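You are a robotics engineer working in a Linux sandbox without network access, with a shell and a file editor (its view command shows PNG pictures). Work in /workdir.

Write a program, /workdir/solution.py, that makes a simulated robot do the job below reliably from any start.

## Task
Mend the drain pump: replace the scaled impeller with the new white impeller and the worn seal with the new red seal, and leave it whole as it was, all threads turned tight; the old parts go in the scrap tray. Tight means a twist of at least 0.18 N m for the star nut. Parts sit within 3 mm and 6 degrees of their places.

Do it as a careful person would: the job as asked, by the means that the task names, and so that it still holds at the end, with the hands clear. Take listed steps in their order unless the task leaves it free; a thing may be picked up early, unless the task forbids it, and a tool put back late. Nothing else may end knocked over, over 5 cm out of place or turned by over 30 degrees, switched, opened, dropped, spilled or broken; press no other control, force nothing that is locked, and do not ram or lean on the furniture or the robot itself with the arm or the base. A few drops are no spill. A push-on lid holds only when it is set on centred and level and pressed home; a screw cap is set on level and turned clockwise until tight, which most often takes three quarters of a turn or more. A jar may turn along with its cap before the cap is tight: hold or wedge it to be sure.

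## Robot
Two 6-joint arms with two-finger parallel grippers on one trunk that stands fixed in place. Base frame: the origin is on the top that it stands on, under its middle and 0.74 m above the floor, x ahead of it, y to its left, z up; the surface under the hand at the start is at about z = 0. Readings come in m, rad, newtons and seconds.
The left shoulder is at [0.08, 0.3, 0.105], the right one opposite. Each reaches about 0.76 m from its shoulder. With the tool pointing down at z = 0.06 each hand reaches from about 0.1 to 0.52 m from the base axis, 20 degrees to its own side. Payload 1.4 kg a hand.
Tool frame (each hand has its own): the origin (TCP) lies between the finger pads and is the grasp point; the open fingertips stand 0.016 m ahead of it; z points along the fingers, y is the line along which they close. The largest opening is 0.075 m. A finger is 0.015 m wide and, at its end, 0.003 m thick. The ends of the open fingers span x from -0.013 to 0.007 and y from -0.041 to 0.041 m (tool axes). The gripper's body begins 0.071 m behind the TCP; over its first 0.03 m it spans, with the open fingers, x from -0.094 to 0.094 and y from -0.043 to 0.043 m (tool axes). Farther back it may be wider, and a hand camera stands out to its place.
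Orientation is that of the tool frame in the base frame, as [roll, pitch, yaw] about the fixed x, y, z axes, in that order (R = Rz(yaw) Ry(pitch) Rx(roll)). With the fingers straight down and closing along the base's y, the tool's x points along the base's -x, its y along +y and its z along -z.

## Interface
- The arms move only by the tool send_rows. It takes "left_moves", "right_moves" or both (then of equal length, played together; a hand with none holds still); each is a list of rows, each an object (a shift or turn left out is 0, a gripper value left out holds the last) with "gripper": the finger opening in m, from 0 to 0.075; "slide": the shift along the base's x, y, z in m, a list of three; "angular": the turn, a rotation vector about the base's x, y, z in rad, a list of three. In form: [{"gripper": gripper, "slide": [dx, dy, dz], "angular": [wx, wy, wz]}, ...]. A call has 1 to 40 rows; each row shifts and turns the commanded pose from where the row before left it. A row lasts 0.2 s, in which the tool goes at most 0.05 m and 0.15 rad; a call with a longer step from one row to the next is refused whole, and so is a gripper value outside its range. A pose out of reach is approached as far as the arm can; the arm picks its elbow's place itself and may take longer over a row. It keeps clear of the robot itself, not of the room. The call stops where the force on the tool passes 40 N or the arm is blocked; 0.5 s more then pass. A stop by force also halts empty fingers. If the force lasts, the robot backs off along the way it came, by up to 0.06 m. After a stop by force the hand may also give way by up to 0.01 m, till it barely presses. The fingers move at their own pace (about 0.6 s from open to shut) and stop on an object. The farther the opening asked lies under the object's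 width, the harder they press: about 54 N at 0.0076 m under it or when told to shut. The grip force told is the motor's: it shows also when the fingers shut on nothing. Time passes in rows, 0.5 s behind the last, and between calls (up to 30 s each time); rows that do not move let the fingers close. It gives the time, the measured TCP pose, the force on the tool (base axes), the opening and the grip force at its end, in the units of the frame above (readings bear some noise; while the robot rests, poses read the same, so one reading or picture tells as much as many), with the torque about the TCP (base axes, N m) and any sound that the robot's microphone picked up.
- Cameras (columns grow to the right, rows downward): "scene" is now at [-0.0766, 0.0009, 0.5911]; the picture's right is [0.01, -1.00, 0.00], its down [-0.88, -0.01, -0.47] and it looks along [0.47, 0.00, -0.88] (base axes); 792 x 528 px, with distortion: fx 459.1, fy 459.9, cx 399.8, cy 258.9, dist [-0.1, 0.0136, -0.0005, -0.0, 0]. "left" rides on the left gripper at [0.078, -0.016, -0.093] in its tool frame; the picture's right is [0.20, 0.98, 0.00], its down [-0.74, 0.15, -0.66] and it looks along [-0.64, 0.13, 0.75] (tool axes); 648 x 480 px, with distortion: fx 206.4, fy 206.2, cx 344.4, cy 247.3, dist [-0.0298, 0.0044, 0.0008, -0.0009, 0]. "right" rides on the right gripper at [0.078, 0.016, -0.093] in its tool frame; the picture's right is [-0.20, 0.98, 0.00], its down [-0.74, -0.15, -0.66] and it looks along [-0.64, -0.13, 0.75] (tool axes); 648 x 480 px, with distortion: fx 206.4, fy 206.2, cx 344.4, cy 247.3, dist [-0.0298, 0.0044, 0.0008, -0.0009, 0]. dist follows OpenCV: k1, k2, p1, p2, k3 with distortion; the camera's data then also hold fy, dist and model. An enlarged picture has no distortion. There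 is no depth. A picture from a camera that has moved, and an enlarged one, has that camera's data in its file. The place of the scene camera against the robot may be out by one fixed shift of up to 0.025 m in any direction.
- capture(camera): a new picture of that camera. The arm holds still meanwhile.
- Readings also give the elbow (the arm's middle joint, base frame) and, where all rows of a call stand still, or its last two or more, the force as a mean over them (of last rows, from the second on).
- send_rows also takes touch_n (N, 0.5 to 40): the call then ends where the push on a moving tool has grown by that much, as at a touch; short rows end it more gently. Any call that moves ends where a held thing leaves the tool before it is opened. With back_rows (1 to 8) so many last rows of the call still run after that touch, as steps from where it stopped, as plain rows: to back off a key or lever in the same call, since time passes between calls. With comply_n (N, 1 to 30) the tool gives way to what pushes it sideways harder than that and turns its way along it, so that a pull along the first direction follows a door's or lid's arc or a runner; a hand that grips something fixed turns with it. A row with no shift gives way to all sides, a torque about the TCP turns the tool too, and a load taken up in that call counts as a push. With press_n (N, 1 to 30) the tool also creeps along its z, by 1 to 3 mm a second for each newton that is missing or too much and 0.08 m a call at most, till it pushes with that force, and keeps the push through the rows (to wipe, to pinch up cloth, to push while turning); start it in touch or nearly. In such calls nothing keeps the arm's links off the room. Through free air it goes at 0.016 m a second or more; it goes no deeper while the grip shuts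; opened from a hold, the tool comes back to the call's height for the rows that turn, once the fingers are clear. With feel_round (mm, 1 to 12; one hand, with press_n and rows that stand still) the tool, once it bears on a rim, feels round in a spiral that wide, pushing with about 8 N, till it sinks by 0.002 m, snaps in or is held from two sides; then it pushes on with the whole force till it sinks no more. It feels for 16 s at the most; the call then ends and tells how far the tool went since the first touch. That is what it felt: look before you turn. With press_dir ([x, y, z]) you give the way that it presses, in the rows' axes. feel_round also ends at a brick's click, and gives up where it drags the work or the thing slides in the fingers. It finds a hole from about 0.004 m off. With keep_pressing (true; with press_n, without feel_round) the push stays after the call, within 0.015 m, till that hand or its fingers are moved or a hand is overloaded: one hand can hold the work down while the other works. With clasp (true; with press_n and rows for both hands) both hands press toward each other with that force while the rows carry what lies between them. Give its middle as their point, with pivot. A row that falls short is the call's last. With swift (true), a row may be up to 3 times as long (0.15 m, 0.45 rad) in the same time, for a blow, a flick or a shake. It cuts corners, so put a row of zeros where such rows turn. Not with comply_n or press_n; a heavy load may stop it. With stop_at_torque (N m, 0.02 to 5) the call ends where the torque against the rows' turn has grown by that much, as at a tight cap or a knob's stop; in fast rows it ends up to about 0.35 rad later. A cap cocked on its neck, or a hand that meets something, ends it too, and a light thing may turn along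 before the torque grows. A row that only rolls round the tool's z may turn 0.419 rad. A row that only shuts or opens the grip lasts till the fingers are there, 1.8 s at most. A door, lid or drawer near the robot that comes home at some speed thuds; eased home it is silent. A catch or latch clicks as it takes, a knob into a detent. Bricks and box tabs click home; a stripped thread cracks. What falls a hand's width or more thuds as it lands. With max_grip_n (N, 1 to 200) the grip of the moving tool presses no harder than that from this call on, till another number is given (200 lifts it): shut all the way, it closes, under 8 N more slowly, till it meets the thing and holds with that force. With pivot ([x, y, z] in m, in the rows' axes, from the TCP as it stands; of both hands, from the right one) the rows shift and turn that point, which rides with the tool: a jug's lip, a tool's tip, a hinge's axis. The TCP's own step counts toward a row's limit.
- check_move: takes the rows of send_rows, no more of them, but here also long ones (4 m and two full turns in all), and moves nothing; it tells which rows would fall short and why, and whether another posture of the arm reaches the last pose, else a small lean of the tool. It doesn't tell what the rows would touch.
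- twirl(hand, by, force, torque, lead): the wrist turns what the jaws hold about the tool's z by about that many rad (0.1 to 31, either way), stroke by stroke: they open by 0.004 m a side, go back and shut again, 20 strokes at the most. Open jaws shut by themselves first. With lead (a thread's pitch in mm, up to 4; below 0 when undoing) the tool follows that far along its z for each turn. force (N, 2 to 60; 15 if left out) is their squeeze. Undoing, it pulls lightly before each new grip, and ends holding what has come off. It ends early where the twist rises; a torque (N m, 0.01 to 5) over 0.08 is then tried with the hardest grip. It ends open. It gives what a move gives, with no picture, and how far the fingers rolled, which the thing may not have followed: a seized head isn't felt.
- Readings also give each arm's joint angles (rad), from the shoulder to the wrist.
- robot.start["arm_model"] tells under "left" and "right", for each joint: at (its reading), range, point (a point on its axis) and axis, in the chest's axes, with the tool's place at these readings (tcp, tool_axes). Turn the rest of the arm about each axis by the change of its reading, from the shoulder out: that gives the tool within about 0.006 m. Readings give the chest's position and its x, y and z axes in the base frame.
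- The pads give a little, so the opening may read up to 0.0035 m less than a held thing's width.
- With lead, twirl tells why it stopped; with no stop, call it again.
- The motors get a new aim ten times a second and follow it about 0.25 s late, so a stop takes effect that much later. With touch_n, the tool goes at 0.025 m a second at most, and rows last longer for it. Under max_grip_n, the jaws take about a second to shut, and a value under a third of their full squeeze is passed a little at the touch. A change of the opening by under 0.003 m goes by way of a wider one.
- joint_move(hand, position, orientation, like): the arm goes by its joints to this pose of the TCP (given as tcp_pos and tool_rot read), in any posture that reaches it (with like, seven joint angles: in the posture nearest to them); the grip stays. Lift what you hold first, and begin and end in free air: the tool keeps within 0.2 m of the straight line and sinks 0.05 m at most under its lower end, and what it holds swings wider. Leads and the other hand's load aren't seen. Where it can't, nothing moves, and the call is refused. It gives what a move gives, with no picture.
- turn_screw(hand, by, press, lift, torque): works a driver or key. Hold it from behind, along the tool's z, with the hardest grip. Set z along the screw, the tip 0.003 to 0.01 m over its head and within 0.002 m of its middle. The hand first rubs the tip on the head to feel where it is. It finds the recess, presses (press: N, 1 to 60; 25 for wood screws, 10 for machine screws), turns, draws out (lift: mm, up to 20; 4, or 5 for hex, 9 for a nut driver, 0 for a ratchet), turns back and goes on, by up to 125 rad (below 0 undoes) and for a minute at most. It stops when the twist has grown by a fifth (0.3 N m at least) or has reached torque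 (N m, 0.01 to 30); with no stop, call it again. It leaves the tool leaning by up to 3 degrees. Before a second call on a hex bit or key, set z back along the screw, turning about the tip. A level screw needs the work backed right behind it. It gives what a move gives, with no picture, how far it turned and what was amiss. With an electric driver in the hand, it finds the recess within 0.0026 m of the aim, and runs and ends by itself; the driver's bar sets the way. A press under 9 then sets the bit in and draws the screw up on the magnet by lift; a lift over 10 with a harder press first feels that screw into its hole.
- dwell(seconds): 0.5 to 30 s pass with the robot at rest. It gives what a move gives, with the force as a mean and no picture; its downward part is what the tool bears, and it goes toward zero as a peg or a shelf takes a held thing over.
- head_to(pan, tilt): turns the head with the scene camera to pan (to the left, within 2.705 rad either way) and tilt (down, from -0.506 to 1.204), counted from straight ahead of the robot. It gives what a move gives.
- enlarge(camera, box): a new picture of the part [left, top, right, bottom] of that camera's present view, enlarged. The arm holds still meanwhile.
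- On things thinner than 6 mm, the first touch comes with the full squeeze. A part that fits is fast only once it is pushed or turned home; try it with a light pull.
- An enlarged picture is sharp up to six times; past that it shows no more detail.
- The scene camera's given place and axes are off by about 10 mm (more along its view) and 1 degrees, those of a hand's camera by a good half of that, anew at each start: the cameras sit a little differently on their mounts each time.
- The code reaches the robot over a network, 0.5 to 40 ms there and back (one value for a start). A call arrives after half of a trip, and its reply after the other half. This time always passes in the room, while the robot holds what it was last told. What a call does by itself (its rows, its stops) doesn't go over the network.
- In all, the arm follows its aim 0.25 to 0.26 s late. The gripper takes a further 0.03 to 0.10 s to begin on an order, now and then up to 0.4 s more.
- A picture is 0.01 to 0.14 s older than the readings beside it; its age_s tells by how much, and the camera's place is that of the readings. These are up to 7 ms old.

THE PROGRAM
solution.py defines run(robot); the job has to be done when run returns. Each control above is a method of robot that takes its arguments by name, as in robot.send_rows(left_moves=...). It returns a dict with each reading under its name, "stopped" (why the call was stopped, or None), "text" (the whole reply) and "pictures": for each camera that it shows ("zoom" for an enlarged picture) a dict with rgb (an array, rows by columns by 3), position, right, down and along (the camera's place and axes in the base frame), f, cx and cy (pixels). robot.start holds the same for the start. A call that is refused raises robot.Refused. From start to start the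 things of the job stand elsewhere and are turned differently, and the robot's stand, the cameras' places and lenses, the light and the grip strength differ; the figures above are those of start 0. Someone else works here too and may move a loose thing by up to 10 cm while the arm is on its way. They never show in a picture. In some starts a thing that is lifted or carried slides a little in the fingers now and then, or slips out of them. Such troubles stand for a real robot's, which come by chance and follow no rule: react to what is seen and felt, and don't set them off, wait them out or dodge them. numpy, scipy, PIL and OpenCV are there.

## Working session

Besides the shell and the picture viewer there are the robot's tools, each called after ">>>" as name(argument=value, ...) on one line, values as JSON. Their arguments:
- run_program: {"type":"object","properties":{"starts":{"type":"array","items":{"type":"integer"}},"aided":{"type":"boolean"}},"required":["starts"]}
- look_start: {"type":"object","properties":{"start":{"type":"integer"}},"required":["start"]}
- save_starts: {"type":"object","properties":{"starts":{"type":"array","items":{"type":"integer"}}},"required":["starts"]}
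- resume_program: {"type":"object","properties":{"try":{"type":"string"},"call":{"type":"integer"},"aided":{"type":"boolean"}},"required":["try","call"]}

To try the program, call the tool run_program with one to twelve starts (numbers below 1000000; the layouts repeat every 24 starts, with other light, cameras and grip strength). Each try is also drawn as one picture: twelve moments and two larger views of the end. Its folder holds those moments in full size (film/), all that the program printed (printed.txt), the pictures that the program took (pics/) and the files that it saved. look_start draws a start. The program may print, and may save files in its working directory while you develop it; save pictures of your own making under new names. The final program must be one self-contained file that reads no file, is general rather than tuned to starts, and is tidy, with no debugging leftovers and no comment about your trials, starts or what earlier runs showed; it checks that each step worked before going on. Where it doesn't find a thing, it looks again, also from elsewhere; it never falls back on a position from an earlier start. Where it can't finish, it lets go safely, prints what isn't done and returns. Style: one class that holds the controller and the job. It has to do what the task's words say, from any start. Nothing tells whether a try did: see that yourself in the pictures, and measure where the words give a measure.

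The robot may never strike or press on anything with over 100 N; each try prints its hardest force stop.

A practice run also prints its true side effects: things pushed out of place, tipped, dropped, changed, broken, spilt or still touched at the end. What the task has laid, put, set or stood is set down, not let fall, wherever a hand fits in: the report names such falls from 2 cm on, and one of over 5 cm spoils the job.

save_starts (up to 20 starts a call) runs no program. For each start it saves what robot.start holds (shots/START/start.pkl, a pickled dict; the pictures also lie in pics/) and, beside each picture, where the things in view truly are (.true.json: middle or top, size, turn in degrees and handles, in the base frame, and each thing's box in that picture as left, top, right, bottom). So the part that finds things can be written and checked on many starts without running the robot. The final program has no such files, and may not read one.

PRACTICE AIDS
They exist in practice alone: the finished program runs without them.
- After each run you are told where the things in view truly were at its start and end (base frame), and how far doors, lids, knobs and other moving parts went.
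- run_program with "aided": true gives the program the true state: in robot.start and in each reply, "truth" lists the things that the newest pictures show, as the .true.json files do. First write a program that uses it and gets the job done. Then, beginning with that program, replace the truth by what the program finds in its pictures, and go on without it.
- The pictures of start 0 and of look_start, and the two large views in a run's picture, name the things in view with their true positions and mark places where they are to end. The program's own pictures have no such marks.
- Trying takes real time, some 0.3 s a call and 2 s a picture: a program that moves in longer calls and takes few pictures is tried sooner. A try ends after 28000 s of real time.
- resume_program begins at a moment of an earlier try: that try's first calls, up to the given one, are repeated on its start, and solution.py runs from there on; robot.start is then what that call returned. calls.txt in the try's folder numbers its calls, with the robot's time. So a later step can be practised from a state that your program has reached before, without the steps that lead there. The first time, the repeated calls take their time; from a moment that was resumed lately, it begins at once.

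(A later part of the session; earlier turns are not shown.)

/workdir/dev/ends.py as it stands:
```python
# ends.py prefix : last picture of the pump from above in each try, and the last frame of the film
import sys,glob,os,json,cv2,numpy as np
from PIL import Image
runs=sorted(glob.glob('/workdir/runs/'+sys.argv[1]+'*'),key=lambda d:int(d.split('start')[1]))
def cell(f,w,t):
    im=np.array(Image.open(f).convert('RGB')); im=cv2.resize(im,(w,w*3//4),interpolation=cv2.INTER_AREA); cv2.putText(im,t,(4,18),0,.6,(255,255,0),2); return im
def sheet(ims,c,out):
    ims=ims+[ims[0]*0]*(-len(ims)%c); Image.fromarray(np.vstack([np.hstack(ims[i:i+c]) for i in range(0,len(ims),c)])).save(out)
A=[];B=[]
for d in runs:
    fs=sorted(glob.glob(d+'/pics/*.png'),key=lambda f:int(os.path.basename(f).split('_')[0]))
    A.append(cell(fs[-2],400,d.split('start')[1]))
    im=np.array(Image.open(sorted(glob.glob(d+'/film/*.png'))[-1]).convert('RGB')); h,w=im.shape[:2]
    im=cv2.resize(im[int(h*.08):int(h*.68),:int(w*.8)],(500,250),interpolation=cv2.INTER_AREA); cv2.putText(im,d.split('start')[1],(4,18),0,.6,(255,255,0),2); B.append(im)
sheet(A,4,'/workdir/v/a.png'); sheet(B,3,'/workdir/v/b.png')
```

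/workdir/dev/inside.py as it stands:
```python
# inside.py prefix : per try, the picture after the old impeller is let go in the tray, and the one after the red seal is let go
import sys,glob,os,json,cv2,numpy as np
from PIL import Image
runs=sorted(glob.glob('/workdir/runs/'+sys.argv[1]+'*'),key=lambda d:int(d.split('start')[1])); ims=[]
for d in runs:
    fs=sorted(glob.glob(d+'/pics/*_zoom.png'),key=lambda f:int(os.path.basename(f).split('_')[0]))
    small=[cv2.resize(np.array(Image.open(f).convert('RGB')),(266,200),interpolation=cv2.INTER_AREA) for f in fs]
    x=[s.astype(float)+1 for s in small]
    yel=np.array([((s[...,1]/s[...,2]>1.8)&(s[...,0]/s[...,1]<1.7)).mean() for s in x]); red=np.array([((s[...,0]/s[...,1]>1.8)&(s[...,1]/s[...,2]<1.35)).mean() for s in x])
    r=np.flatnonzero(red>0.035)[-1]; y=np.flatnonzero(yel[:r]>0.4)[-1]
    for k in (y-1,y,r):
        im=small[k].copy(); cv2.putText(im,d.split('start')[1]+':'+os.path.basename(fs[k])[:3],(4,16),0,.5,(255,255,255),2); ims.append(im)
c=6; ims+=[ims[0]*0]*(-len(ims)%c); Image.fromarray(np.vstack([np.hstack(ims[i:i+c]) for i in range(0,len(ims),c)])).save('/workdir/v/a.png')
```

>>> run_program(starts=[110,111,112,113,114,115,116,117,118,119,120,133], aided=false)

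```text
start 110: the program ran to its end; ended at 1152 s after 741 calls; force stops 0; side effects: none; picture: runs/027_start110/film.png
truly, at the start (base frame, m): white impeller middle [0.171, -0.01, 0.027], turned 178.0 degrees; red seal middle [0.265, -0.214, 0.021], turned -92.0 degrees; pump housing middle [0.167, 0.15, 0.091], turned -90.0 degrees; clamp ring middle [0.2, 0.15, 0.097], turned -90.0 degrees; star nut middle [0.243, 0.15, 0.105], turned -90.0 degrees; star nut middle [0.156, 0.2, 0.105], turned -90.0 degrees; star nut middle [0.156, 0.1, 0.105], turned -90.0 degrees; worn seal middle [0.185, 0.15, 0.058], turned -90.0 degrees; scrap top [0.175, 0.494, 0.004], turned -64.0 degrees; second bench meter range knob middle [0.363, -0.371, 0.05], turned to 0.0 degrees (shut 0.0, open 180.0); bench meter middle [0.49, -0.31, 0.045], turned -90.0 degrees; pump leaflet middle [0.464, 0.264, 0.133], turned -104.0 degrees; spares block middle [0.266, -0.182, 0.011], turned -92.0 degrees; scrap tray middle [0.175, 0.494, 0.015], turned -64.0 degrees; notebook middle [0.505, -0.594, 0.007], turned -95.0 degrees
truly, at the end (base frame, m): red seal middle [0.185, 0.15, 0.058], turned -70.0 degrees; pump housing middle [0.166, 0.15, 0.091], turned -90.0 degrees; clamp ring middle [0.199, 0.15, 0.097], turned -90.0 degrees; star nut middle [0.243, 0.15, 0.105], turned -43.0 degrees; star nut middle [0.156, 0.2, 0.105], turned -44.0 degrees; star nut middle [0.156, 0.1, 0.105], turned -37.0 degrees; worn seal middle [0.188, 0.473, 0.007], turned -32.0 degrees; scrap top [0.171, 0.497, 0.004], turned -64.0 degrees; scrap tray middle [0.171, 0.497, 0.015], turned -64.0 degrees; second bench meter range knob middle [0.363, -0.371, 0.05], turned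 to 0.0 degrees (shut 0.0, open 180.0); door lock middle [0.135, -0.745, 0.01], turned -82.0 degrees; spares block middle [0.266, -0.181, 0.011], turned -92.0 degrees; pump leaflet middle [0.464, 0.264, 0.133], turned -104.0 degrees; notebook middle [0.505, -0.594, 0.007], turned -95.0 degrees; bench meter middle [0.49, -0.31, 0.045], turned -90.0 degrees; brown mailer left inner wall middle [0.097, -0.86, 0.002], turned to 0.0 degrees (shut 90.0, open 0.0)
truly, parts that move: second bench meter range knob turns from 0 (shut) to 180 (open) degrees: 0 at the start, 0 to 0 on the way, 0 at the end; brown mailer left inner wall turns from 90 (shut) to 0 (open) degrees: 0 at the start, 0 to 0 on the way, 0 at the end
Mishap: the white impeller is not where it was.
The pump is mended.

start 111: the program ran to its end; ended at 1098 s after 699 calls; force stops 0; side effects: none; picture: runs/027_start111/film.png
truly, at the start (base frame, m): white impeller middle [0.289, -0.027, 0.027], turned -131.0 degrees; red seal middle [0.256, -0.524, 0.021], turned -75.0 degrees; pump housing middle [0.167, -0.15, 0.091], turned -90.0 degrees; clamp ring middle [0.2, -0.15, 0.097], turned -90.0 degrees; star nut middle [0.243, -0.15, 0.105], turned -90.0 degrees; star nut middle [0.156, -0.1, 0.105], turned -90.0 degrees; star nut middle [0.156, -0.2, 0.105], turned -90.0 degrees; scrap top [0.264, 0.138, 0.004], turned -61.0 degrees; pump leaflet middle [0.498, -0.223, 0.133], turned -96.0 degrees; scrap tray middle [0.264, 0.138, 0.015], turned -61.0 degrees; spares block middle [0.248, -0.493, 0.011], turned -75.0 degrees; bench meter middle [0.49, -0.61, 0.045], turned -90.0 degrees
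truly, at the end (base frame, m): red seal middle [0.186, -0.15, 0.058], turned 3.0 degrees; pump housing middle [0.167, -0.15, 0.091], turned -90.0 degrees; clamp ring middle [0.199, -0.15, 0.097], turned -90.0 degrees; star nut middle [0.243, -0.15, 0.105], turned 0.0 degrees; star nut middle [0.156, -0.1, 0.105], turned -57.0 degrees; star nut middle [0.156, -0.2, 0.105], turned -83.0 degrees; scaled impeller middle [0.249, 0.172, 0.031], turned -73.0 degrees; worn seal middle [0.279, 0.117, 0.007], turned 34.0 degrees; scrap top [0.264, 0.138, 0.004], turned -61.0 degrees; spares block middle [0.248, -0.493, 0.011], turned -76.0 degrees; second bench meter range knob middle [0.363, -0.671, 0.05], turned to 0.0 degrees (shut 0.0, open 180.0); bench meter middle [0.49, -0.61, 0.045], turned -90.0 degrees; scrap tray middle [0.264, 0.138, 0.015], turned -61.0 degrees; pump leaflet middle [0.498, -0.223, 0.133], turned -96.0 degrees
truly, parts that move: second bench meter range knob turns from 0 (shut) to 180 (open) degrees: 0 at the start, 0 to 0 on the way, 0 at the end
The pump is mended.

start 112: the program ran to its end; ended at 1107 s after 728 calls; force stops 0; side effects: none; picture: runs/027_start112/film.png
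truly, at the start (base frame, m): white impeller middle [0.337, -0.19, 0.027], turned 72.0 degrees; red seal middle [0.174, -0.225, 0.021], turned -115.0 degrees; pump housing middle [0.167, 0.05, 0.091], turned -90.0 degrees; clamp ring middle [0.2, 0.05, 0.097], turned -90.0 degrees; star nut middle [0.243, 0.05, 0.105], turned -90.0 degrees; star nut middle [0.156, 0.1, 0.105], turned -90.0 degrees; star nut middle [0.156, 0.0, 0.105], turned -90.0 degrees; worn seal middle [0.185, 0.05, 0.058], turned -90.0 degrees; scrap top [0.278, 0.341, 0.004], turned -72.0 degrees; scrap tray middle [0.278, 0.341, 0.015], turned -72.0 degrees; bench meter middle [0.49, -0.41, 0.045], turned -90.0 degrees; second bench meter range knob middle [0.363, -0.471, 0.05], turned to 0.0 degrees (shut 0.0, open 180.0); spares block middle [0.188, -0.196, 0.011], turned -115.0 degrees; pump leaflet middle [0.502, -0.004, 0.133], turned -85.0 degrees; notebook middle [0.505, -0.694, 0.007], turned -95.0 degrees
truly, at the end (base frame, m): red seal middle [0.184, 0.05, 0.058], turned -75.0 degrees; pump housing middle [0.166, 0.051, 0.091], turned -90.0 degrees; clamp ring middle [0.199, 0.051, 0.097], turned -90.0 degrees; star nut middle [0.243, 0.05, 0.105], turned -32.0 degrees; star nut middle [0.156, 0.1, 0.105], turned 102.0 degrees; star nut middle [0.156, 0.0, 0.105], turned -42.0 degrees; scaled impeller middle [0.267, 0.38, 0.031], turned -9.0 degrees; worn seal middle [0.289, 0.316, 0.007], turned -65.0 degrees; scrap top [0.276, 0.347, 0.004], turned -72.0 degrees; second bench meter range knob middle [0.363, -0.471, 0.05], turned to 0.0 degrees (shut 0.0, open 180.0); scrap tray middle [0.276, 0.347, 0.015], turned -72.0 degrees; bench meter middle [0.49, -0.41, 0.045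], turned -90.0 degrees; spares block middle [0.188, -0.196, 0.011], turned -115.0 degrees; door lock middle [0.135, -0.845, 0.01], turned -82.0 degrees; notebook middle [0.505, -0.694, 0.007], turned -95.0 degrees
truly, parts that move: second bench meter range knob turns from 0 (shut) to 180 (open) degrees: 0 at the start, 0 to 0 on the way, 0 at the end
The pump is mended.

start 113: the program ran to its end; ended at 1138 s after 736 calls; force stops 0; side effects: none; picture: runs/027_start113/film.png
truly, at the start (base frame, m): white impeller middle [0.281, -0.17, 0.027], turned 27.0 degrees; red seal middle [0.225, -0.313, 0.021], turned -89.0 degrees; pump housing middle [0.167, -0.05, 0.091], turned -90.0 degrees; clamp ring middle [0.2, -0.05, 0.097], turned -90.0 degrees; star nut middle [0.243, -0.05, 0.105], turned -90.0 degrees; star nut middle [0.156, 0.0, 0.105], turned -90.0 degrees; star nut middle [0.156, -0.1, 0.105], turned -90.0 degrees; worn seal middle [0.185, -0.05, 0.058], turned -90.0 degrees; scrap top [0.22, 0.195, 0.004], turned -123.0 degrees; spares block middle [0.225, -0.281, 0.011], turned -89.0 degrees; scrap tray middle [0.22, 0.195, 0.015], turned -123.0 degrees; pump leaflet middle [0.492, -0.125, 0.133], turned -97.0 degrees; second bench meter range knob middle [0.363, -0.571, 0.05], turned to 0.0 degrees (shut 0.0, open 180.0); bench meter middle [0.49, -0.51, 0.045], turned -90.0 degrees
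truly, at the end (base frame, m): red seal middle [0.185, -0.05, 0.058], turned -31.0 degrees; pump housing middle [0.166, -0.05, 0.091], turned -90.0 degrees; clamp ring middle [0.199, -0.051, 0.097], turned -90.0 degrees; star nut middle [0.243, -0.05, 0.105], turned 11.0 degrees; star nut middle [0.156, 0.0, 0.105], turned -42.0 degrees; star nut middle [0.156, -0.1, 0.105], turned -79.0 degrees; scaled impeller middle [0.21, 0.171, 0.031], turned -62.0 degrees; worn seal middle [0.236, 0.223, 0.007], turned -121.0 degrees; scrap top [0.223, 0.2, 0.004], turned -123.0 degrees; second bench meter range knob middle [0.363, -0.571, 0.05], turned to 0.0 degrees (shut 0.0, open 180.0); spares block middle [0.225, -0.282, 0.011], turned -90.0 degrees; bench meter middle [0.49, -0.51, 0.045], turned -90.0 degrees; scrap tray middle [0.223, 0.2, 0.015], turned -123.0 degrees
truly, parts that move: second bench meter range knob turns from 0 (shut) to 180 (open) degrees: 0 at the start, 0 to 0 on the way, 0 at the end
The pump is mended.

start 114: the program ran to its end; ended at 1111 s after 724 calls; force stops 0; side effects: none; picture: runs/027_start114/film.png
truly, at the start (base frame, m): white impeller middle [0.228, -0.15, 0.027], turned -4.0 degrees; red seal middle [0.123, -0.086, 0.021], turned -109.0 degrees; pump housing middle [0.167, 0.15, 0.091], turned -90.0 degrees; clamp ring middle [0.2, 0.15, 0.097], turned -90.0 degrees; star nut middle [0.243, 0.15, 0.105], turned -90.0 degrees; star nut middle [0.156, 0.2, 0.105], turned -90.0 degrees; star nut middle [0.156, 0.1, 0.105], turned -90.0 degrees; worn seal middle [0.185, 0.15, 0.058], turned -90.0 degrees; scrap top [0.149, 0.489, 0.004], turned -69.0 degrees; second bench meter range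 knob middle [0.363, -0.371, 0.05], turned to 0.0 degrees (shut 0.0, open 180.0); bench meter middle [0.49, -0.31, 0.045], turned -90.0 degrees; pump leaflet middle [0.435, 0.156, 0.133], turned -100.0 degrees; scrap tray middle [0.149, 0.489, 0.015], turned -69.0 degrees; notebook middle [0.505, -0.594, 0.007], turned -95.0 degrees; spares block middle [0.133, -0.056, 0.011], turned -109.0 degrees
truly, at the end (base frame, m): red seal middle [0.184, 0.15, 0.058], turned -21.0 degrees; pump housing middle [0.166, 0.151, 0.091], turned -90.0 degrees; clamp ring middle [0.199, 0.151, 0.097], turned -90.0 degrees; star nut middle [0.243, 0.15, 0.105], turned -45.0 degrees; star nut middle [0.156, 0.2, 0.105], turned -36.0 degrees; star nut middle [0.156, 0.1, 0.105], turned -40.0 degrees; worn seal middle [0.159, 0.463, 0.007], turned -28.0 degrees; scrap top [0.147, 0.49, 0.004], turned -70.0 degrees; scrap tray middle [0.147, 0.49, 0.015], turned -70.0 degrees; second bench meter range knob middle [0.363, -0.371, 0.05], turned to 0.0 degrees (shut 0.0, open 180.0); door lock middle [0.135, -0.745, 0.01], turned -82.0 degrees; notebook middle [0.505, -0.594, 0.007], turned -95.0 degrees; bench meter middle [0.49, -0.31, 0.045], turned -90.0 degrees; brown mailer left inner wall middle [0.097, -0.86, 0.002], turned to 0.0 degrees (shut 90.0, open 0.0); pump leaflet middle [0.435, 0.156, 0.133], turned -100.0 degrees; brown mailer left wall top middle [0.097, -0.894, 0.002], turned to 0.0 degrees (shut 90.0, open 0.0)
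truly, parts that move: second bench meter range knob turns from 0 (shut) to 180 (open) degrees: 0 at the start, 0 to 0 on the way, 0 at the end; brown mailer left inner wall turns from 90 (shut) to 0 (open) degrees: 0 at the start, 0 to 0 on the way, 0 at the end; brown mailer left wall top turns from 90 (shut) to 0 (open) degrees: 0 at the start, 0 to 0 on the way, 0 at the end
The pump is mended.

start 115: the program ran to its end; ended at 1099 s after 706 calls; force stops 0; side effects: none; picture: runs/027_start115/film.png
truly, at the start (base frame, m): white impeller middle [0.314, -0.096, 0.027], turned -84.0 degrees; red seal middle [0.118, -0.159, 0.021], turned -68.0 degrees; pump housing middle [0.167, 0.1, 0.091], turned -90.0 degrees; clamp ring middle [0.2, 0.1, 0.097], turned -90.0 degrees; star nut middle [0.243, 0.1, 0.105], turned -90.0 degrees; star nut middle [0.156, 0.15, 0.105], turned -90.0 degrees; star nut middle [0.156, 0.05, 0.105], turned -90.0 degrees; worn seal middle [0.185, 0.1, 0.058], turned -90.0 degrees; scrap top [0.235, 0.35, 0.004], turned -106.0 degrees; bench meter middle [0.49, -0.36, 0.045], turned -90.0 degrees; second bench meter range knob middle [0.363, -0.421, 0.05], turned to 0.0 degrees (shut 0.0, open 180.0); pump leaflet middle [0.484, 0.11, 0.133], turned -94.0 degrees; scrap tray middle [0.235, 0.35, 0.015], turned -106.0 degrees; spares block middle [0.107, -0.129, 0.011], turned -68.0 degrees; notebook middle [0.505, -0.644, 0.007], turned -95.0 degrees
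truly, at the end (base frame, m): red seal middle [0.185, 0.1, 0.058], turned -79.0 degrees; pump housing middle [0.166, 0.1, 0.091], turned -90.0 degrees; clamp ring middle [0.199, 0.1, 0.097], turned -90.0 degrees; star nut middle [0.243, 0.1, 0.105], turned -76.0 degrees; star nut middle [0.156, 0.15, 0.105], turned -43.0 degrees; star nut middle [0.156, 0.05, 0.105], turned -43.0 degrees; scaled impeller middle [0.229, 0.324, 0.031], turned 33.0 degrees; worn seal middle [0.244, 0.383, 0.007], turned -104.0 degrees; scrap top [0.236, 0.355, 0.004], turned -106.0 degrees; second bench meter range knob middle [0.363, -0.421, 0.05], turned to 0.0 degrees (shut 0.0, open 180.0); scrap tray middle [0.236, 0.355, 0.015], turned -106.0 degrees; door lock middle [0.135, -0.795, 0.01], turned -82.0 degrees; bench meter middle [0.49, -0.36, 0.045], turned -90.0 degrees; notebook middle [0.505, -0.644, 0.007], turned -95.0 degrees; spares block middle [0.107, -0.129, 0.011], turned -68.0 degrees; brown mailer left inner wall middle [0.097, -0.91, 0.002], turned to 0.0 degrees (shut 90.0, open 0.0)
truly, parts that move: second bench meter range knob turns from 0 (shut) to 180 (open) degrees: 0 at the start, 0 to 0 on the way, 0 at the end; brown mailer left inner wall turns from 90 (shut) to 0 (open) degrees: 0 at the start, 0 to 0 on the way, 0 at the end
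The pump is mended.

start 116: the program ran to its end; ended at 1187 s after 751 calls; force stops 0; side effects: none; picture: runs/027_start116/film.png
truly, at the start (base frame, m): white impeller middle [0.276, 0.155, 0.027], turned -97.0 degrees; red seal middle [0.168, -0.179, 0.021], turned -87.0 degrees; pump housing middle [0.167, 0.15, 0.091], turned -90.0 degrees; clamp ring middle [0.2, 0.15, 0.097], turned -90.0 degrees; star nut middle [0.243, 0.15, 0.105], turned -90.0 degrees; star nut middle [0.156, 0.2, 0.105], turned -90.0 degrees; star nut middle [0.156, 0.1, 0.105], turned -90.0 degrees; worn seal middle [0.185, 0.15, 0.058], turned -90.0 degrees; scrap top [0.135, 0.499, 0.004], turned -60.0 degrees; second bench meter range knob middle [0.363, -0.371, 0.05], turned to 0.0 degrees (shut 0.0, open 180.0); bench meter middle [0.49, -0.31, 0.045], turned -90.0 degrees; pump leaflet middle [0.454, 0.129, 0.133], turned -97.0 degrees; spares block middle [0.166, -0.147, 0.011], turned -87.0 degrees; scrap tray middle [0.135, 0.499, 0.015], turned -60.0 degrees; notebook middle [0.505, -0.594, 0.007], turned -95.0 degrees
truly, at the end (base frame, m): white impeller middle [0.185, 0.15, 0.053], turned -138.0 degrees; red seal middle [0.185, 0.15, 0.058], turned -97.0 degrees; pump housing middle [0.167, 0.15, 0.091], turned -89.0 degrees; clamp ring middle [0.2, 0.151, 0.097], turned -90.0 degrees; star nut middle [0.243, 0.15, 0.105], turned -48.0 degrees; star nut middle [0.156, 0.2, 0.105], turned -63.0 degrees; star nut middle [0.156, 0.1, 0.105], turned -48.0 degrees; scaled impeller middle [0.114, 0.532, 0.031], turned 35.0 degrees; worn seal middle [0.149, 0.474, 0.007], turned -23.0 degrees; scrap top [0.13, 0.502, 0.004], turned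 -60.0 degrees; scrap tray middle [0.13, 0.502, 0.015], turned -60.0 degrees; second bench meter range knob middle [0.363, -0.371, 0.05], turned to 0.0 degrees (shut 0.0, open 180.0); door lock middle [0.135, -0.745, 0.01], turned -82.0 degrees; notebook middle [0.505, -0.594, 0.007], turned -95.0 degrees; bench meter middle [0.49, -0.31, 0.045], turned -90.0 degrees; spares block middle [0.166, -0.147, 0.011], turned -87.0 degrees
truly, parts that move: second bench meter range knob turns from 0 (shut) to 180 (open) degrees: 0 at the start, 0 to 0 on the way, 0 at the end; brown mailer left inner wall turns from 90 (shut) to 0 (open) degrees: 0 at the start, 0 to 0 on the way, 0 at the end; brown mailer left wall top turns from 90 (shut) to 0 (open) degrees: 0 at the start, 0 to 0 on the way, 0 at the end
The pump is mended.

start 117: the program ran to its end; ended at 1137 s after 719 calls; force stops 0; side effects: none; picture: runs/027_start117/film.png
truly, at the start (base frame, m): white impeller middle [0.198, -0.01, 0.027], turned 51.0 degrees; red seal middle [0.144, -0.167, 0.021], turned -104.0 degrees; pump housing middle [0.167, 0.15, 0.091], turned -90.0 degrees; clamp ring middle [0.2, 0.15, 0.097], turned -90.0 degrees; star nut middle [0.243, 0.15, 0.105], turned -90.0 degrees; star nut middle [0.156, 0.2, 0.105], turned -90.0 degrees; star nut middle [0.156, 0.1, 0.105], turned -90.0 degrees; scrap top [0.222, 0.382, 0.004], turned -95.0 degrees; second bench meter range knob middle [0.363, -0.371, 0.05], turned to 0.0 degrees (shut 0.0, open 180.0); bench meter middle [0.49, -0.31, 0.045], turned -90.0 degrees; scrap tray middle [0.222, 0.382, 0.015], turned -95.0 degrees; pump leaflet middle [0.456, 0.199, 0.133], turned -83.0 degrees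; spares block middle [0.152, -0.136, 0.011], turned -104.0 degrees; notebook middle [0.505, -0.594, 0.007], turned -95.0 degrees
truly, at the end (base frame, m): red seal middle [0.186, 0.15, 0.058], turned 90.0 degrees; pump housing middle [0.167, 0.15, 0.091], turned -90.0 degrees; clamp ring middle [0.2, 0.15, 0.097], turned -90.0 degrees; star nut middle [0.243, 0.15, 0.105], turned -61.0 degrees; star nut middle [0.156, 0.2, 0.105], turned 1.0 degrees; star nut middle [0.156, 0.1, 0.105], turned -1.0 degrees; scaled impeller middle [0.215, 0.353, 0.031], turned 24.0 degrees; worn seal middle [0.224, 0.416, 0.007], turned -34.0 degrees; scrap top [0.217, 0.386, 0.004], turned -95.0 degrees; scrap tray middle [0.217, 0.386, 0.015], turned -95.0 degrees; second bench meter range knob middle [0.363, -0.371, 0.05], turned to 0.0 degrees (shut 0.0, open 180.0); door lock middle [0.135, -0.745, 0.01], turned -82.0 degrees; notebook middle [0.505, -0.594, 0.007], turned -95.0 degrees; brown mailer left inner wall middle [0.097, -0.86, 0.002], turned to 0.0 degrees (shut 90.0, open 0.0); bench meter middle [0.49, -0.31, 0.045], turned -90.0 degrees; pump leaflet middle [0.456, 0.199, 0.133], turned -83.0 degrees
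truly, parts that move: second bench meter range knob turns from 0 (shut) to 180 (open) degrees: 0 at the start, 0 to 0 on the way, 0 at the end; brown mailer left inner wall turns from 90 (shut) to 0 (open) degrees: 0 at the start, 0 to 0 on the way, 0 at the end
The pump is mended.

start 118: the program ran to its end; ended at 1150 s after 716 calls; force stops 0; side effects: none; picture: runs/027_start118/film.png
truly, at the start (base frame, m): white impeller middle [0.004, -0.147, 0.027], turned 3.0 degrees; red seal middle [0.115, -0.498, 0.021], turned -97.0 degrees; pump housing middle [0.167, -0.15, 0.091], turned -90.0 degrees; clamp ring middle [0.2, -0.15, 0.097], turned -90.0 degrees; star nut middle [0.243, -0.15, 0.105], turned -90.0 degrees; star nut middle [0.156, -0.1, 0.105], turned -90.0 degrees; star nut middle [0.156, -0.2, 0.105], turned -90.0 degrees; scrap top [0.226, 0.083, 0.004], turned -66.0 degrees; pump leaflet middle [0.437, -0.118, 0.133], turned -90.0 degrees; spares block middle [0.118, -0.466, 0.011], turned -97.0 degrees; scrap tray middle [0.226, 0.083, 0.015], turned -66.0 degrees; bench meter middle [0.49, -0.61, 0.045], turned -90.0 degrees; second bench meter range knob middle [0.363, -0.671, 0.05], turned to 0.0 degrees (shut 0.0, open 180.0)
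truly, at the end (base frame, m): red seal middle [0.185, -0.149, 0.058], turned -19.0 degrees; pump housing middle [0.167, -0.15, 0.091], turned -90.0 degrees; clamp ring middle [0.2, -0.151, 0.097], turned -90.0 degrees; star nut middle [0.243, -0.15, 0.105], turned -42.0 degrees; star nut middle [0.156, -0.1, 0.105], turned -94.0 degrees; star nut middle [0.156, -0.2, 0.105], turned -113.0 degrees; scaled impeller middle [0.218, 0.115, 0.031], turned 175.0 degrees; worn seal middle [0.244, 0.057, 0.007], turned 12.0 degrees; scrap top [0.232, 0.084, 0.004], turned -66.0 degrees; spares block middle [0.118, -0.466, 0.011], turned -97.0 degrees; second bench meter range knob middle [0.363, -0.671, 0.05], turned to 0.0 degrees (shut 0.0, open 180.0); bench meter middle [0.49, -0.61, 0.045], turned -90.0 degrees
truly, parts that move: second bench meter range knob turns from 0 (shut) to 180 (open) degrees: 0 at the start, 0 to 0 on the way, 0 at the end
Mishap: the housing has slipped out of the fingers.
The pump is mended.

start 119: the program ran to its end; ended at 1117 s after 693 calls; force stops 0; side effects: none; picture: runs/027_start119/film.png
truly, at the start (base frame, m): white impeller middle [0.09, -0.469, 0.027], turned 122.0 degrees; red seal middle [0.243, -0.421, 0.021], turned -128.0 degrees; pump housing middle [0.167, -0.15, 0.091], turned -90.0 degrees; clamp ring middle [0.2, -0.15, 0.097], turned -90.0 degrees; star nut middle [0.243, -0.15, 0.105], turned -90.0 degrees; star nut middle [0.156, -0.1, 0.105], turned -90.0 degrees; star nut middle [0.156, -0.2, 0.105], turned -90.0 degrees; scrap top [0.247, 0.064, 0.004], turned -89.0 degrees; spares block middle [0.263, -0.396, 0.011], turned -128.0 degrees; pump leaflet middle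 [0.479, -0.229, 0.133], turned -91.0 degrees; scrap tray middle [0.247, 0.064, 0.015], turned -89.0 degrees; bench meter middle [0.49, -0.61, 0.045], turned -90.0 degrees; second bench meter range knob middle [0.363, -0.671, 0.05], turned to 0.0 degrees (shut 0.0, open 180.0)
truly, at the end (base frame, m): red seal middle [0.185, -0.15, 0.058], turned -94.0 degrees; pump housing middle [0.166, -0.15, 0.091], turned -90.0 degrees; clamp ring middle [0.199, -0.15, 0.097], turned -90.0 degrees; star nut middle [0.243, -0.15, 0.105], turned -77.0 degrees; star nut middle [0.156, -0.1, 0.105], turned -55.0 degrees; star nut middle [0.156, -0.2, 0.105], turned -90.0 degrees; scaled impeller middle [0.25, 0.097, 0.031], turned 172.0 degrees; worn seal middle [0.254, 0.035, 0.007], turned -33.0 degrees; scrap top [0.252, 0.061, 0.004], turned -88.0 degrees; spares block middle [0.263, -0.396, 0.011], turned -128.0 degrees; second bench meter range knob middle [0.363, -0.671, 0.05], turned to 0.0 degrees (shut 0.0, open 180.0); bench meter middle [0.49, -0.61, 0.045], turned -90.0 degrees; pump leaflet middle [0.479, -0.229, 0.133], turned -91.0 degrees
truly, parts that move: second bench meter range knob turns from 0 (shut) to 180 (open) degrees: 0 at the start, 0 to 0 on the way, 0 at the end
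The pump is mended.

start 120: the program ran to its end; ended at 1165 s after 745 calls; force stops 0; side effects: none; picture: runs/027_start120/film.png
truly, at the start (base frame, m): white impeller middle [0.254, -0.384, 0.027], turned 33.0 degrees; red seal middle [0.315, -0.257, 0.021], turned -66.0 degrees; pump housing middle [0.167, 0.0, 0.091], turned -90.0 degrees; clamp ring middle [0.2, 0.0, 0.097], turned -90.0 degrees; star nut middle [0.243, 0.0, 0.105], turned -90.0 degrees; star nut middle [0.156, 0.05, 0.105], turned -90.0 degrees; star nut middle [0.156, -0.05, 0.105], turned -90.0 degrees; scrap top [0.262, 0.326, 0.004], turned -112.0 degrees; scrap tray middle [0.262, 0.326, 0.015], turned -112.0 degrees; spares block middle [0.302, -0.228, 0.011], turned -66.0 degrees; bench meter middle [0.49, -0.46, 0.045], turned -90.0 degrees; second bench meter range knob middle [0.363, -0.521, 0.05], turned to 0.0 degrees (shut 0.0, open 180.0); pump leaflet middle [0.486, 0.123, 0.133], turned -83.0 degrees
truly, at the end (base frame, m): red seal middle [0.185, 0.0, 0.058], turned -76.0 degrees; pump housing middle [0.166, 0.0, 0.091], turned -90.0 degrees; clamp ring middle [0.198, 0.0, 0.097], turned -90.0 degrees; star nut middle [0.243, 0.0, 0.105], turned -93.0 degrees; star nut middle [0.156, 0.05, 0.105], turned -37.0 degrees; star nut middle [0.156, -0.05, 0.105], turned -50.0 degrees; scaled impeller middle [0.248, 0.3, 0.031], turned -25.0 degrees; worn seal middle [0.274, 0.356, 0.007], turned -31.0 degrees; scrap top [0.257, 0.329, 0.004], turned -112.0 degrees; second bench meter range knob middle [0.363, -0.521, 0.05], turned to 0.0 degrees (shut 0.0, open 180.0); scrap tray middle [0.257, 0.329, 0.015], turned -112.0 degrees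; bench meter middle [0.49, -0.46, 0.045], turned -90.0 degrees; spares block middle [0.302, -0.228, 0.011], turned -66.0 degrees; notebook middle [0.505, -0.744, 0.007], turned -95.0 degrees
truly, parts that move: second bench meter range knob turns from 0 (shut) to 180 (open) degrees: 0 at the start, 0 to 0 on the way, 0 at the end
Mishap: the third nut has slipped out of the fingers.
The pump is mended.

start 133: the program ran to its end; ended at 1138 s after 746 calls; force stops 0; side effects: none; picture: runs/027_start133/film.png
truly, at the start (base frame, m): white impeller middle [0.204, -0.233, 0.027], turned 120.0 degrees; red seal middle [0.269, -0.392, 0.021], turned -52.0 degrees; pump housing middle [0.167, -0.05, 0.091], turned -90.0 degrees; clamp ring middle [0.2, -0.05, 0.097], turned -90.0 degrees; star nut middle [0.243, -0.05, 0.105], turned -90.0 degrees; star nut middle [0.156, 0.0, 0.105], turned -90.0 degrees; star nut middle [0.156, -0.1, 0.105], turned -90.0 degrees; worn seal middle [0.185, -0.05, 0.058], turned -90.0 degrees; scrap top [0.224, 0.197, 0.004], turned -83.0 degrees; spares block middle [0.25, -0.367, 0.011], turned -52.0 degrees; scrap tray middle [0.224, 0.197, 0.015], turned -83.0 degrees; pump leaflet middle [0.467, -0.097, 0.133], turned -83.0 degrees; second bench meter range knob middle [0.363, -0.571, 0.05], turned to 0.0 degrees (shut 0.0, open 180.0); bench meter middle [0.49, -0.51, 0.045], turned -90.0 degrees
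truly, at the end (base frame, m): red seal middle [0.186, -0.05, 0.058], turned 46.0 degrees; pump housing middle [0.167, -0.05, 0.091], turned -90.0 degrees; clamp ring middle [0.199, -0.05, 0.097], turned -90.0 degrees; star nut middle [0.243, -0.05, 0.105], turned 6.0 degrees; star nut middle [0.156, 0.0, 0.105], turned 152.0 degrees; star nut middle [0.156, -0.1, 0.105], turned -65.0 degrees; scaled impeller middle [0.217, 0.231, 0.031], turned -84.0 degrees; worn seal middle [0.227, 0.165, 0.007], turned -164.0 degrees; scrap top [0.218, 0.196, 0.004], turned -83.0 degrees; second bench meter range knob middle [0.363, -0.571, 0.05], turned to 0.0 degrees (shut 0.0, open 180.0); spares block middle [0.25, -0.367, 0.011], turned -52.0 degrees; bench meter middle [0.49, -0.51, 0.045], turned -90.0 degrees; scrap tray middle [0.218, 0.196, 0.015], turned -83.0 degrees
truly, parts that move: second bench meter range knob turns from 0 (shut) to 180 (open) degrees: 0 at the start, 0 to 0 on the way, 0 at the end
The pump is mended.
```

```bash
cd /workdir; python3 dev/inside.py 027; cp v/a.png v/c.png; python3 dev/ends.py 027; md5sum solution.py runs/027_start133/solution.py; grep -l "" runs/027*/printed.txt | xargs grep -v "The pump is mended"
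```

```text
14e9a675c917e6d9819270896f711a72  solution.py
14e9a675c917e6d9819270896f711a72  runs/027_start133/solution.py
runs/027_start110/printed.txt:Mishap: the white impeller is not where it was.
runs/027_start118/printed.txt:Mishap: the housing has slipped out of the fingers.
runs/027_start120/printed.txt:Mishap: the third nut has slipped out of the fingers.
```

View /workdir/v/c.png

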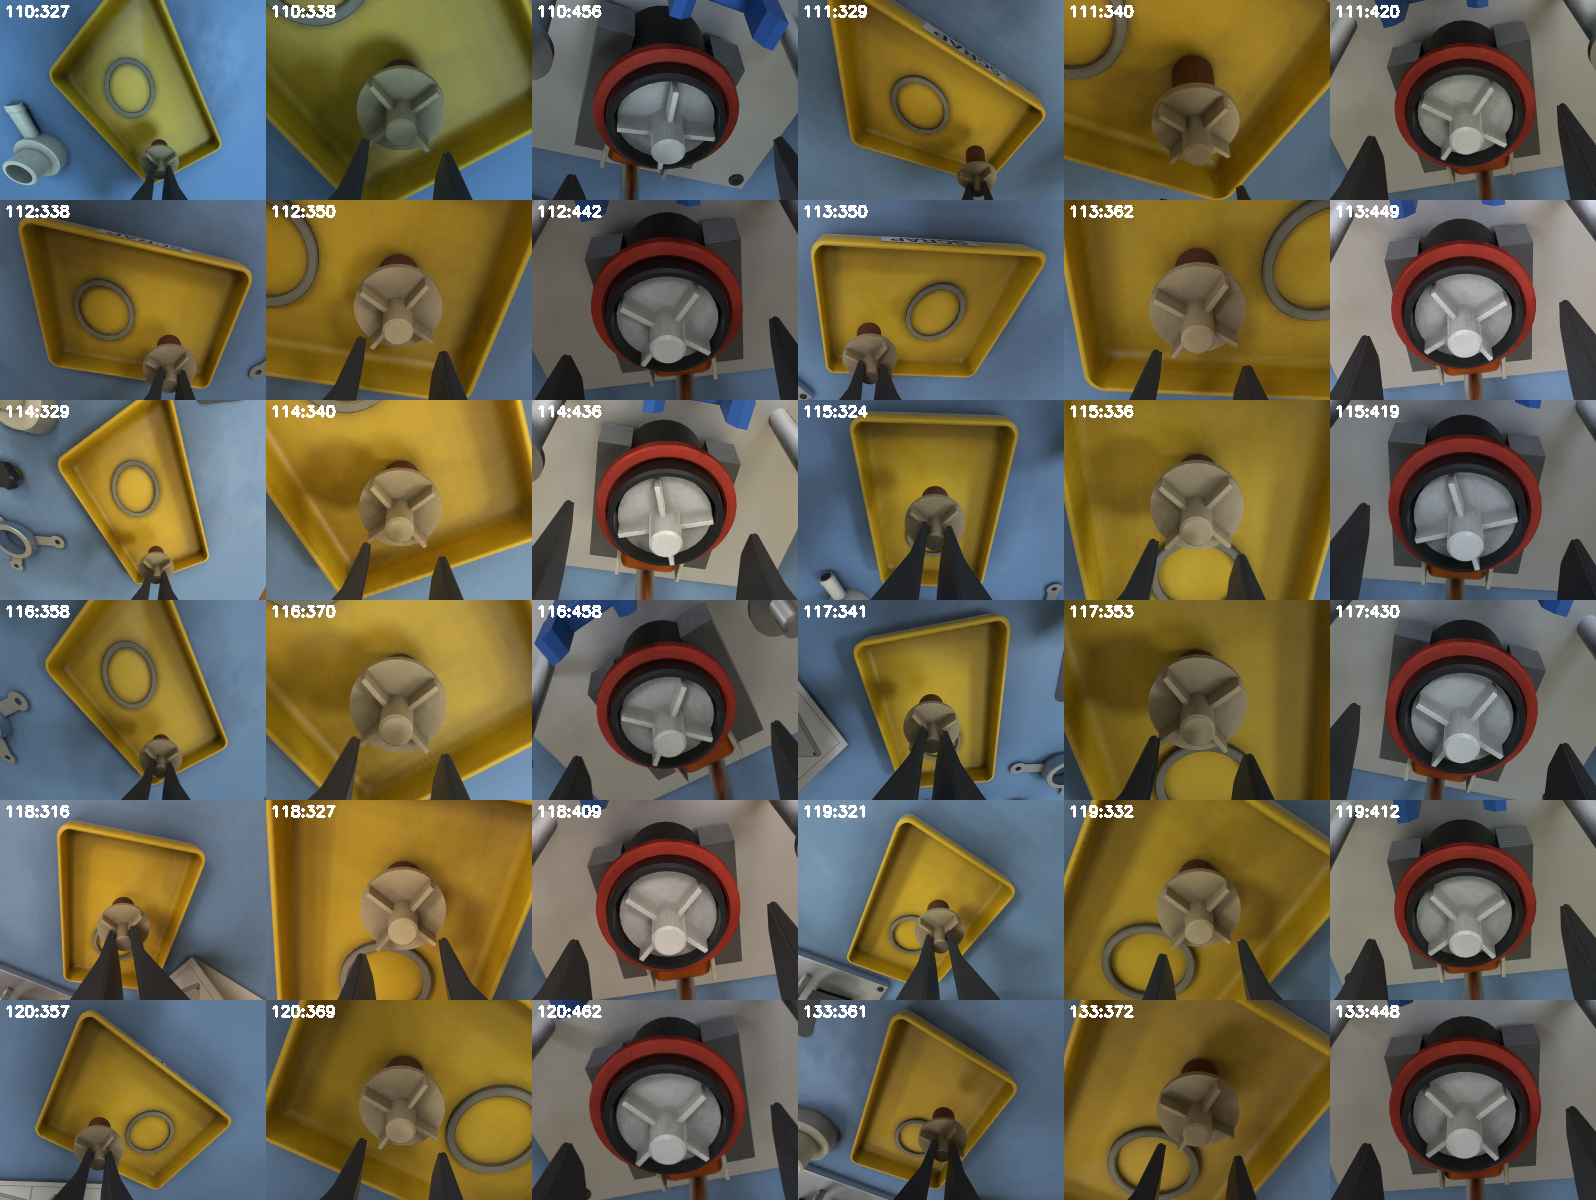

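View /workdir/v/a.png

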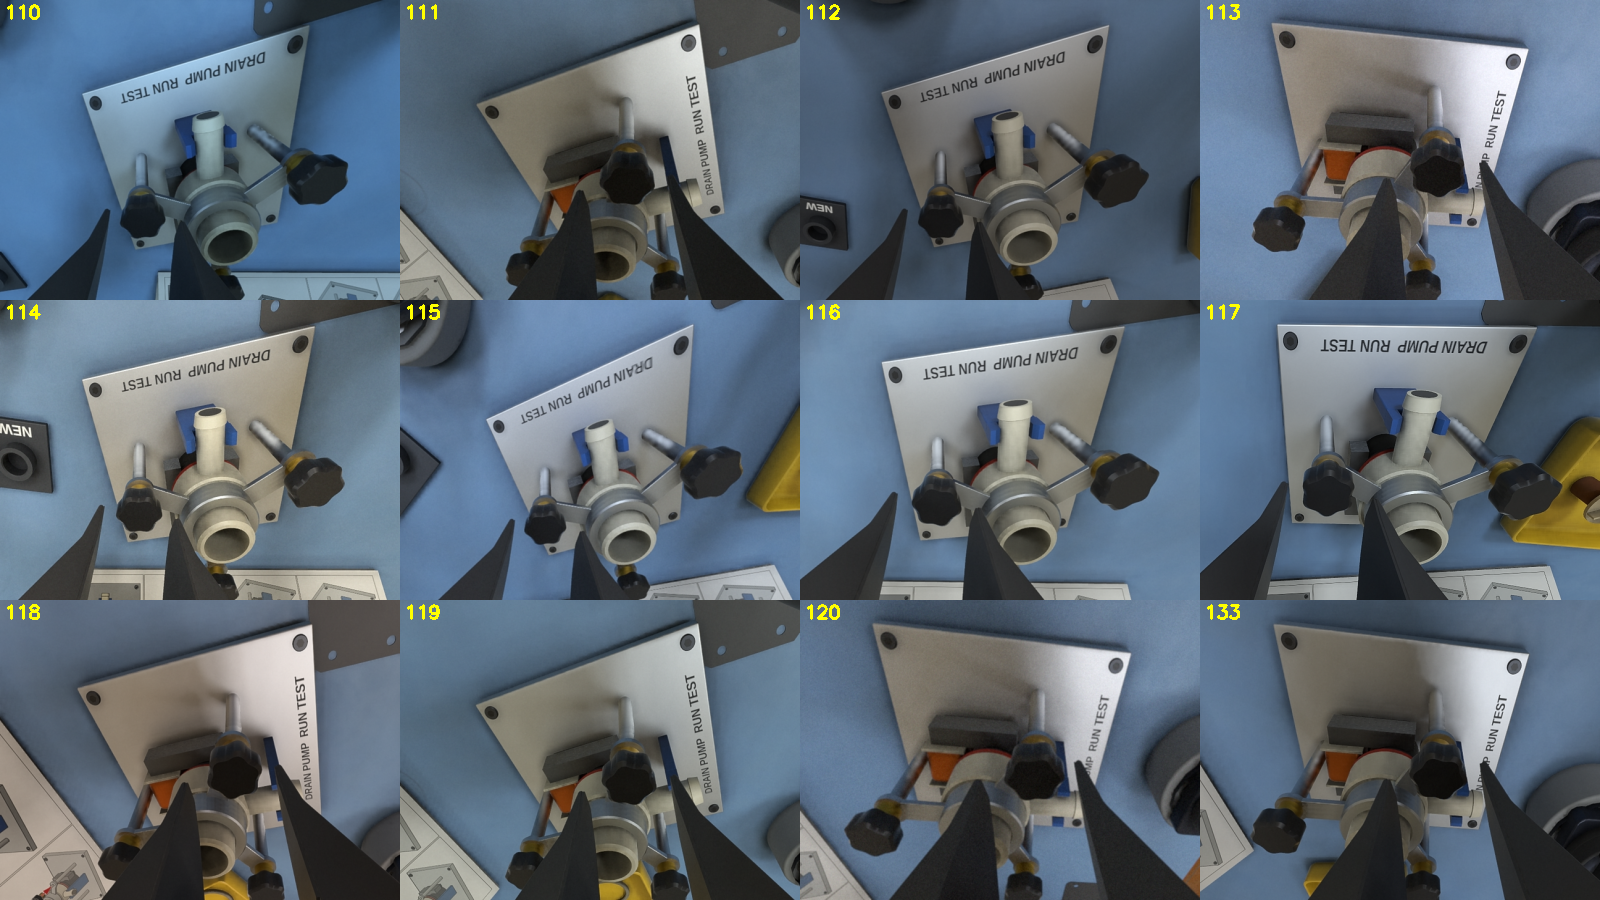

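View /workdir/v/b.png

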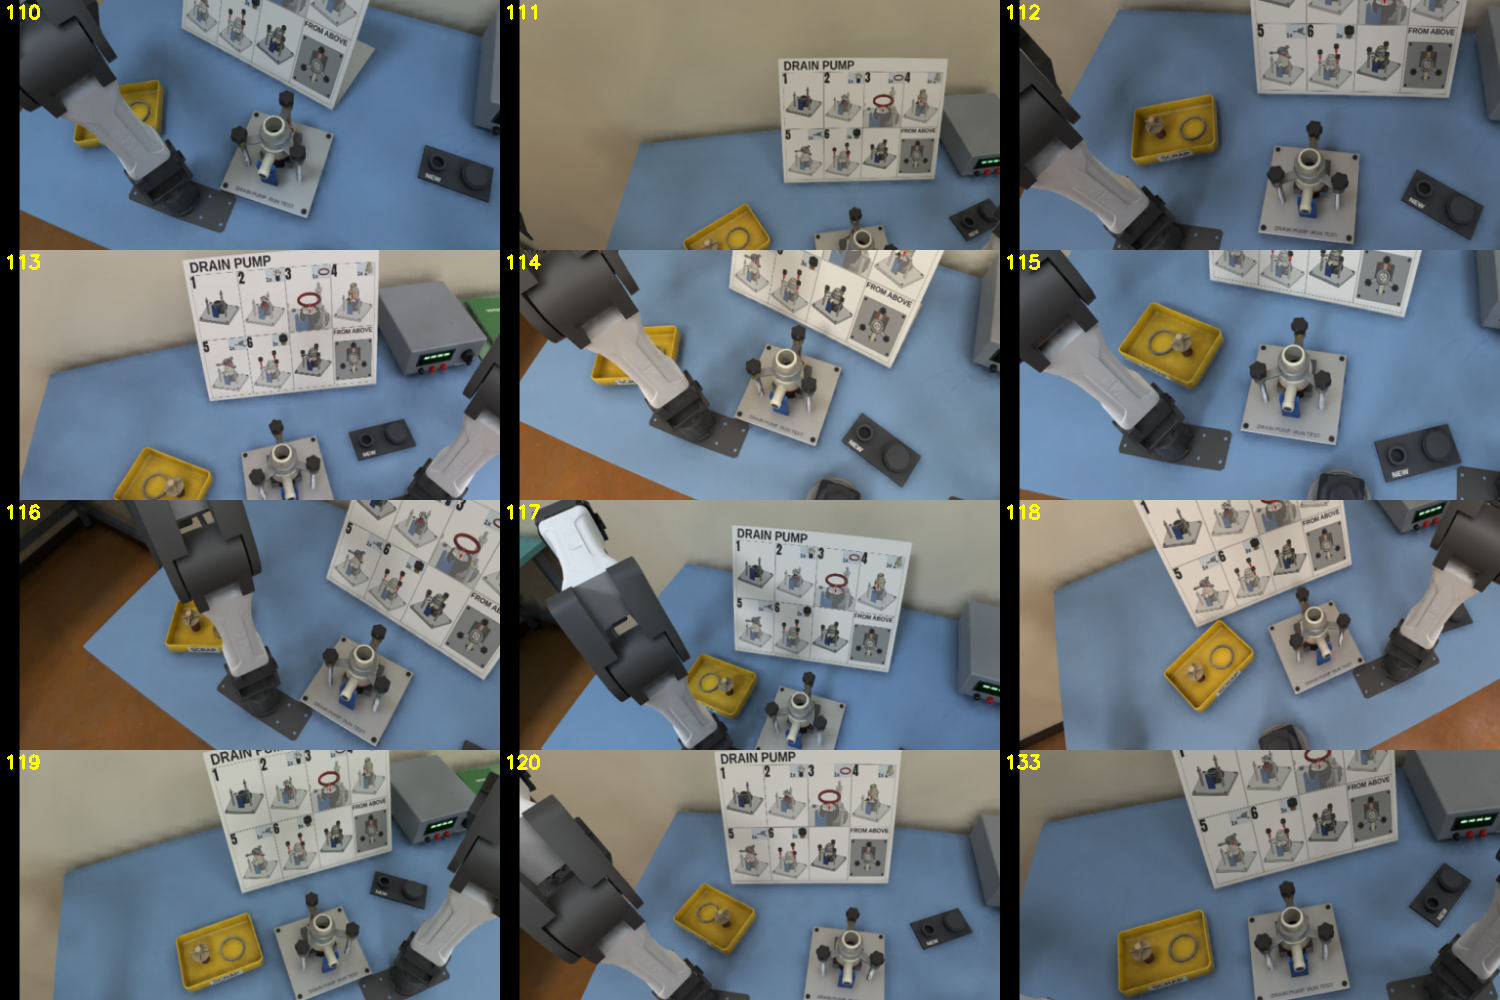

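```bash
cd /workdir; head -12 solution.py; grep -n "#" solution.py | grep -v "# ----" | cut -c1-150; grep -niE "trial|start [0-9]|debug|todo|earlier run|open\(|imwrite|\.save|pickle|truth" solution.py; grep -n "print(" solution.py; grep -c "^class " solution.py
```

```text
"""Mend the drain pump: strip it, scrap the worn parts, fit the new ones, close it up.

Lengths are in millimetres and angles in radians; poses are 4 x 4 matrices.
"""
from itertools import chain

import cv2
import numpy as np
from scipy.spatial import ConvexHull
from scipy.spatial.transform import Rotation


210:# Each edge: which finger, from which corner to which, and how many points.
213:FINGER_SECTIONS = [(15.5, -4, 2.5), (-12, -29, 7.4), (-70, -82, 30)]  # z, rearmost x, thickness
257:TRAY_ROOM = (78, 53, 48)  # how far from the tray's origin the middle of a part in it can be
259:# colour: what marks show and gaps do not. period: the turn that leaves it looking the same, 0 if any does.
260:# grip: height of the TCP above its foot. behind: how far off the TCP the pads hold it best.
261:# holds: where the pads can take it, the usual way first, as radius, height, width there and finger opening.
262:# entry: how far above its seat it first meets the pump. rests: tilts in which it stays on level ground.
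263:# body: the room it needs when set down. bulk: what the hand keeps clear of, if more than its solids.
320:# The robot's own stand: the edges of the arms' base plates, and the mast and the arms' feet.
333:# Each part's shape and its seat on the pump.
344:# Ranges of blueness, greenness and brightness, as logarithms and relative to the table top.
601:PINCH, FINGERTIP = 11.0, 16.0  # along the fingers from the TCP
602:HEIGHT, WIDTH, OPENING = 1, 2, 3  # in a hold
788:SNUG, TIGHT = 0.15, 0.35  # N m; a nut counts as tight from 0.18
789:STROKE = 2.0  # the wrist rolls this far to either side
790:EASY_ROLL = 0.4  # near the middle of its roll the wrist reaches highest
792:SWEEP = ((-1.7, 200), (-1.0, 220), (-0.6, 330), (-0.1, 200), (0.9, 200), (1.7, 200))  # bearings and radii
793:SURE = 0.6  # the share of a fallen part's edges that ends the hunt for it
795:PATIENCE = 4000.0  # seconds
808:        # What each arm's own reckoning is off by: six joint angles, then a shift.
822:        # Grips that have failed on a fallen part, and places where it was not found again.
1418:        # The clamp ring fits in three ways, but had best go back on the pump as it was.
1440:        rise_there += 16 * (part is RING)  # leeway, should the ring come to sit askew in the fingers
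1908:                print(f"Mishap: {mishap}.")
1918:            print("The pump is mended.")
1920:            print(f"Stopped because {reason}. Not done: {', '.join(step[0] for step in steps)}.")
1931:                print(f"The hand is not yet clear: {reason}.")
1
```

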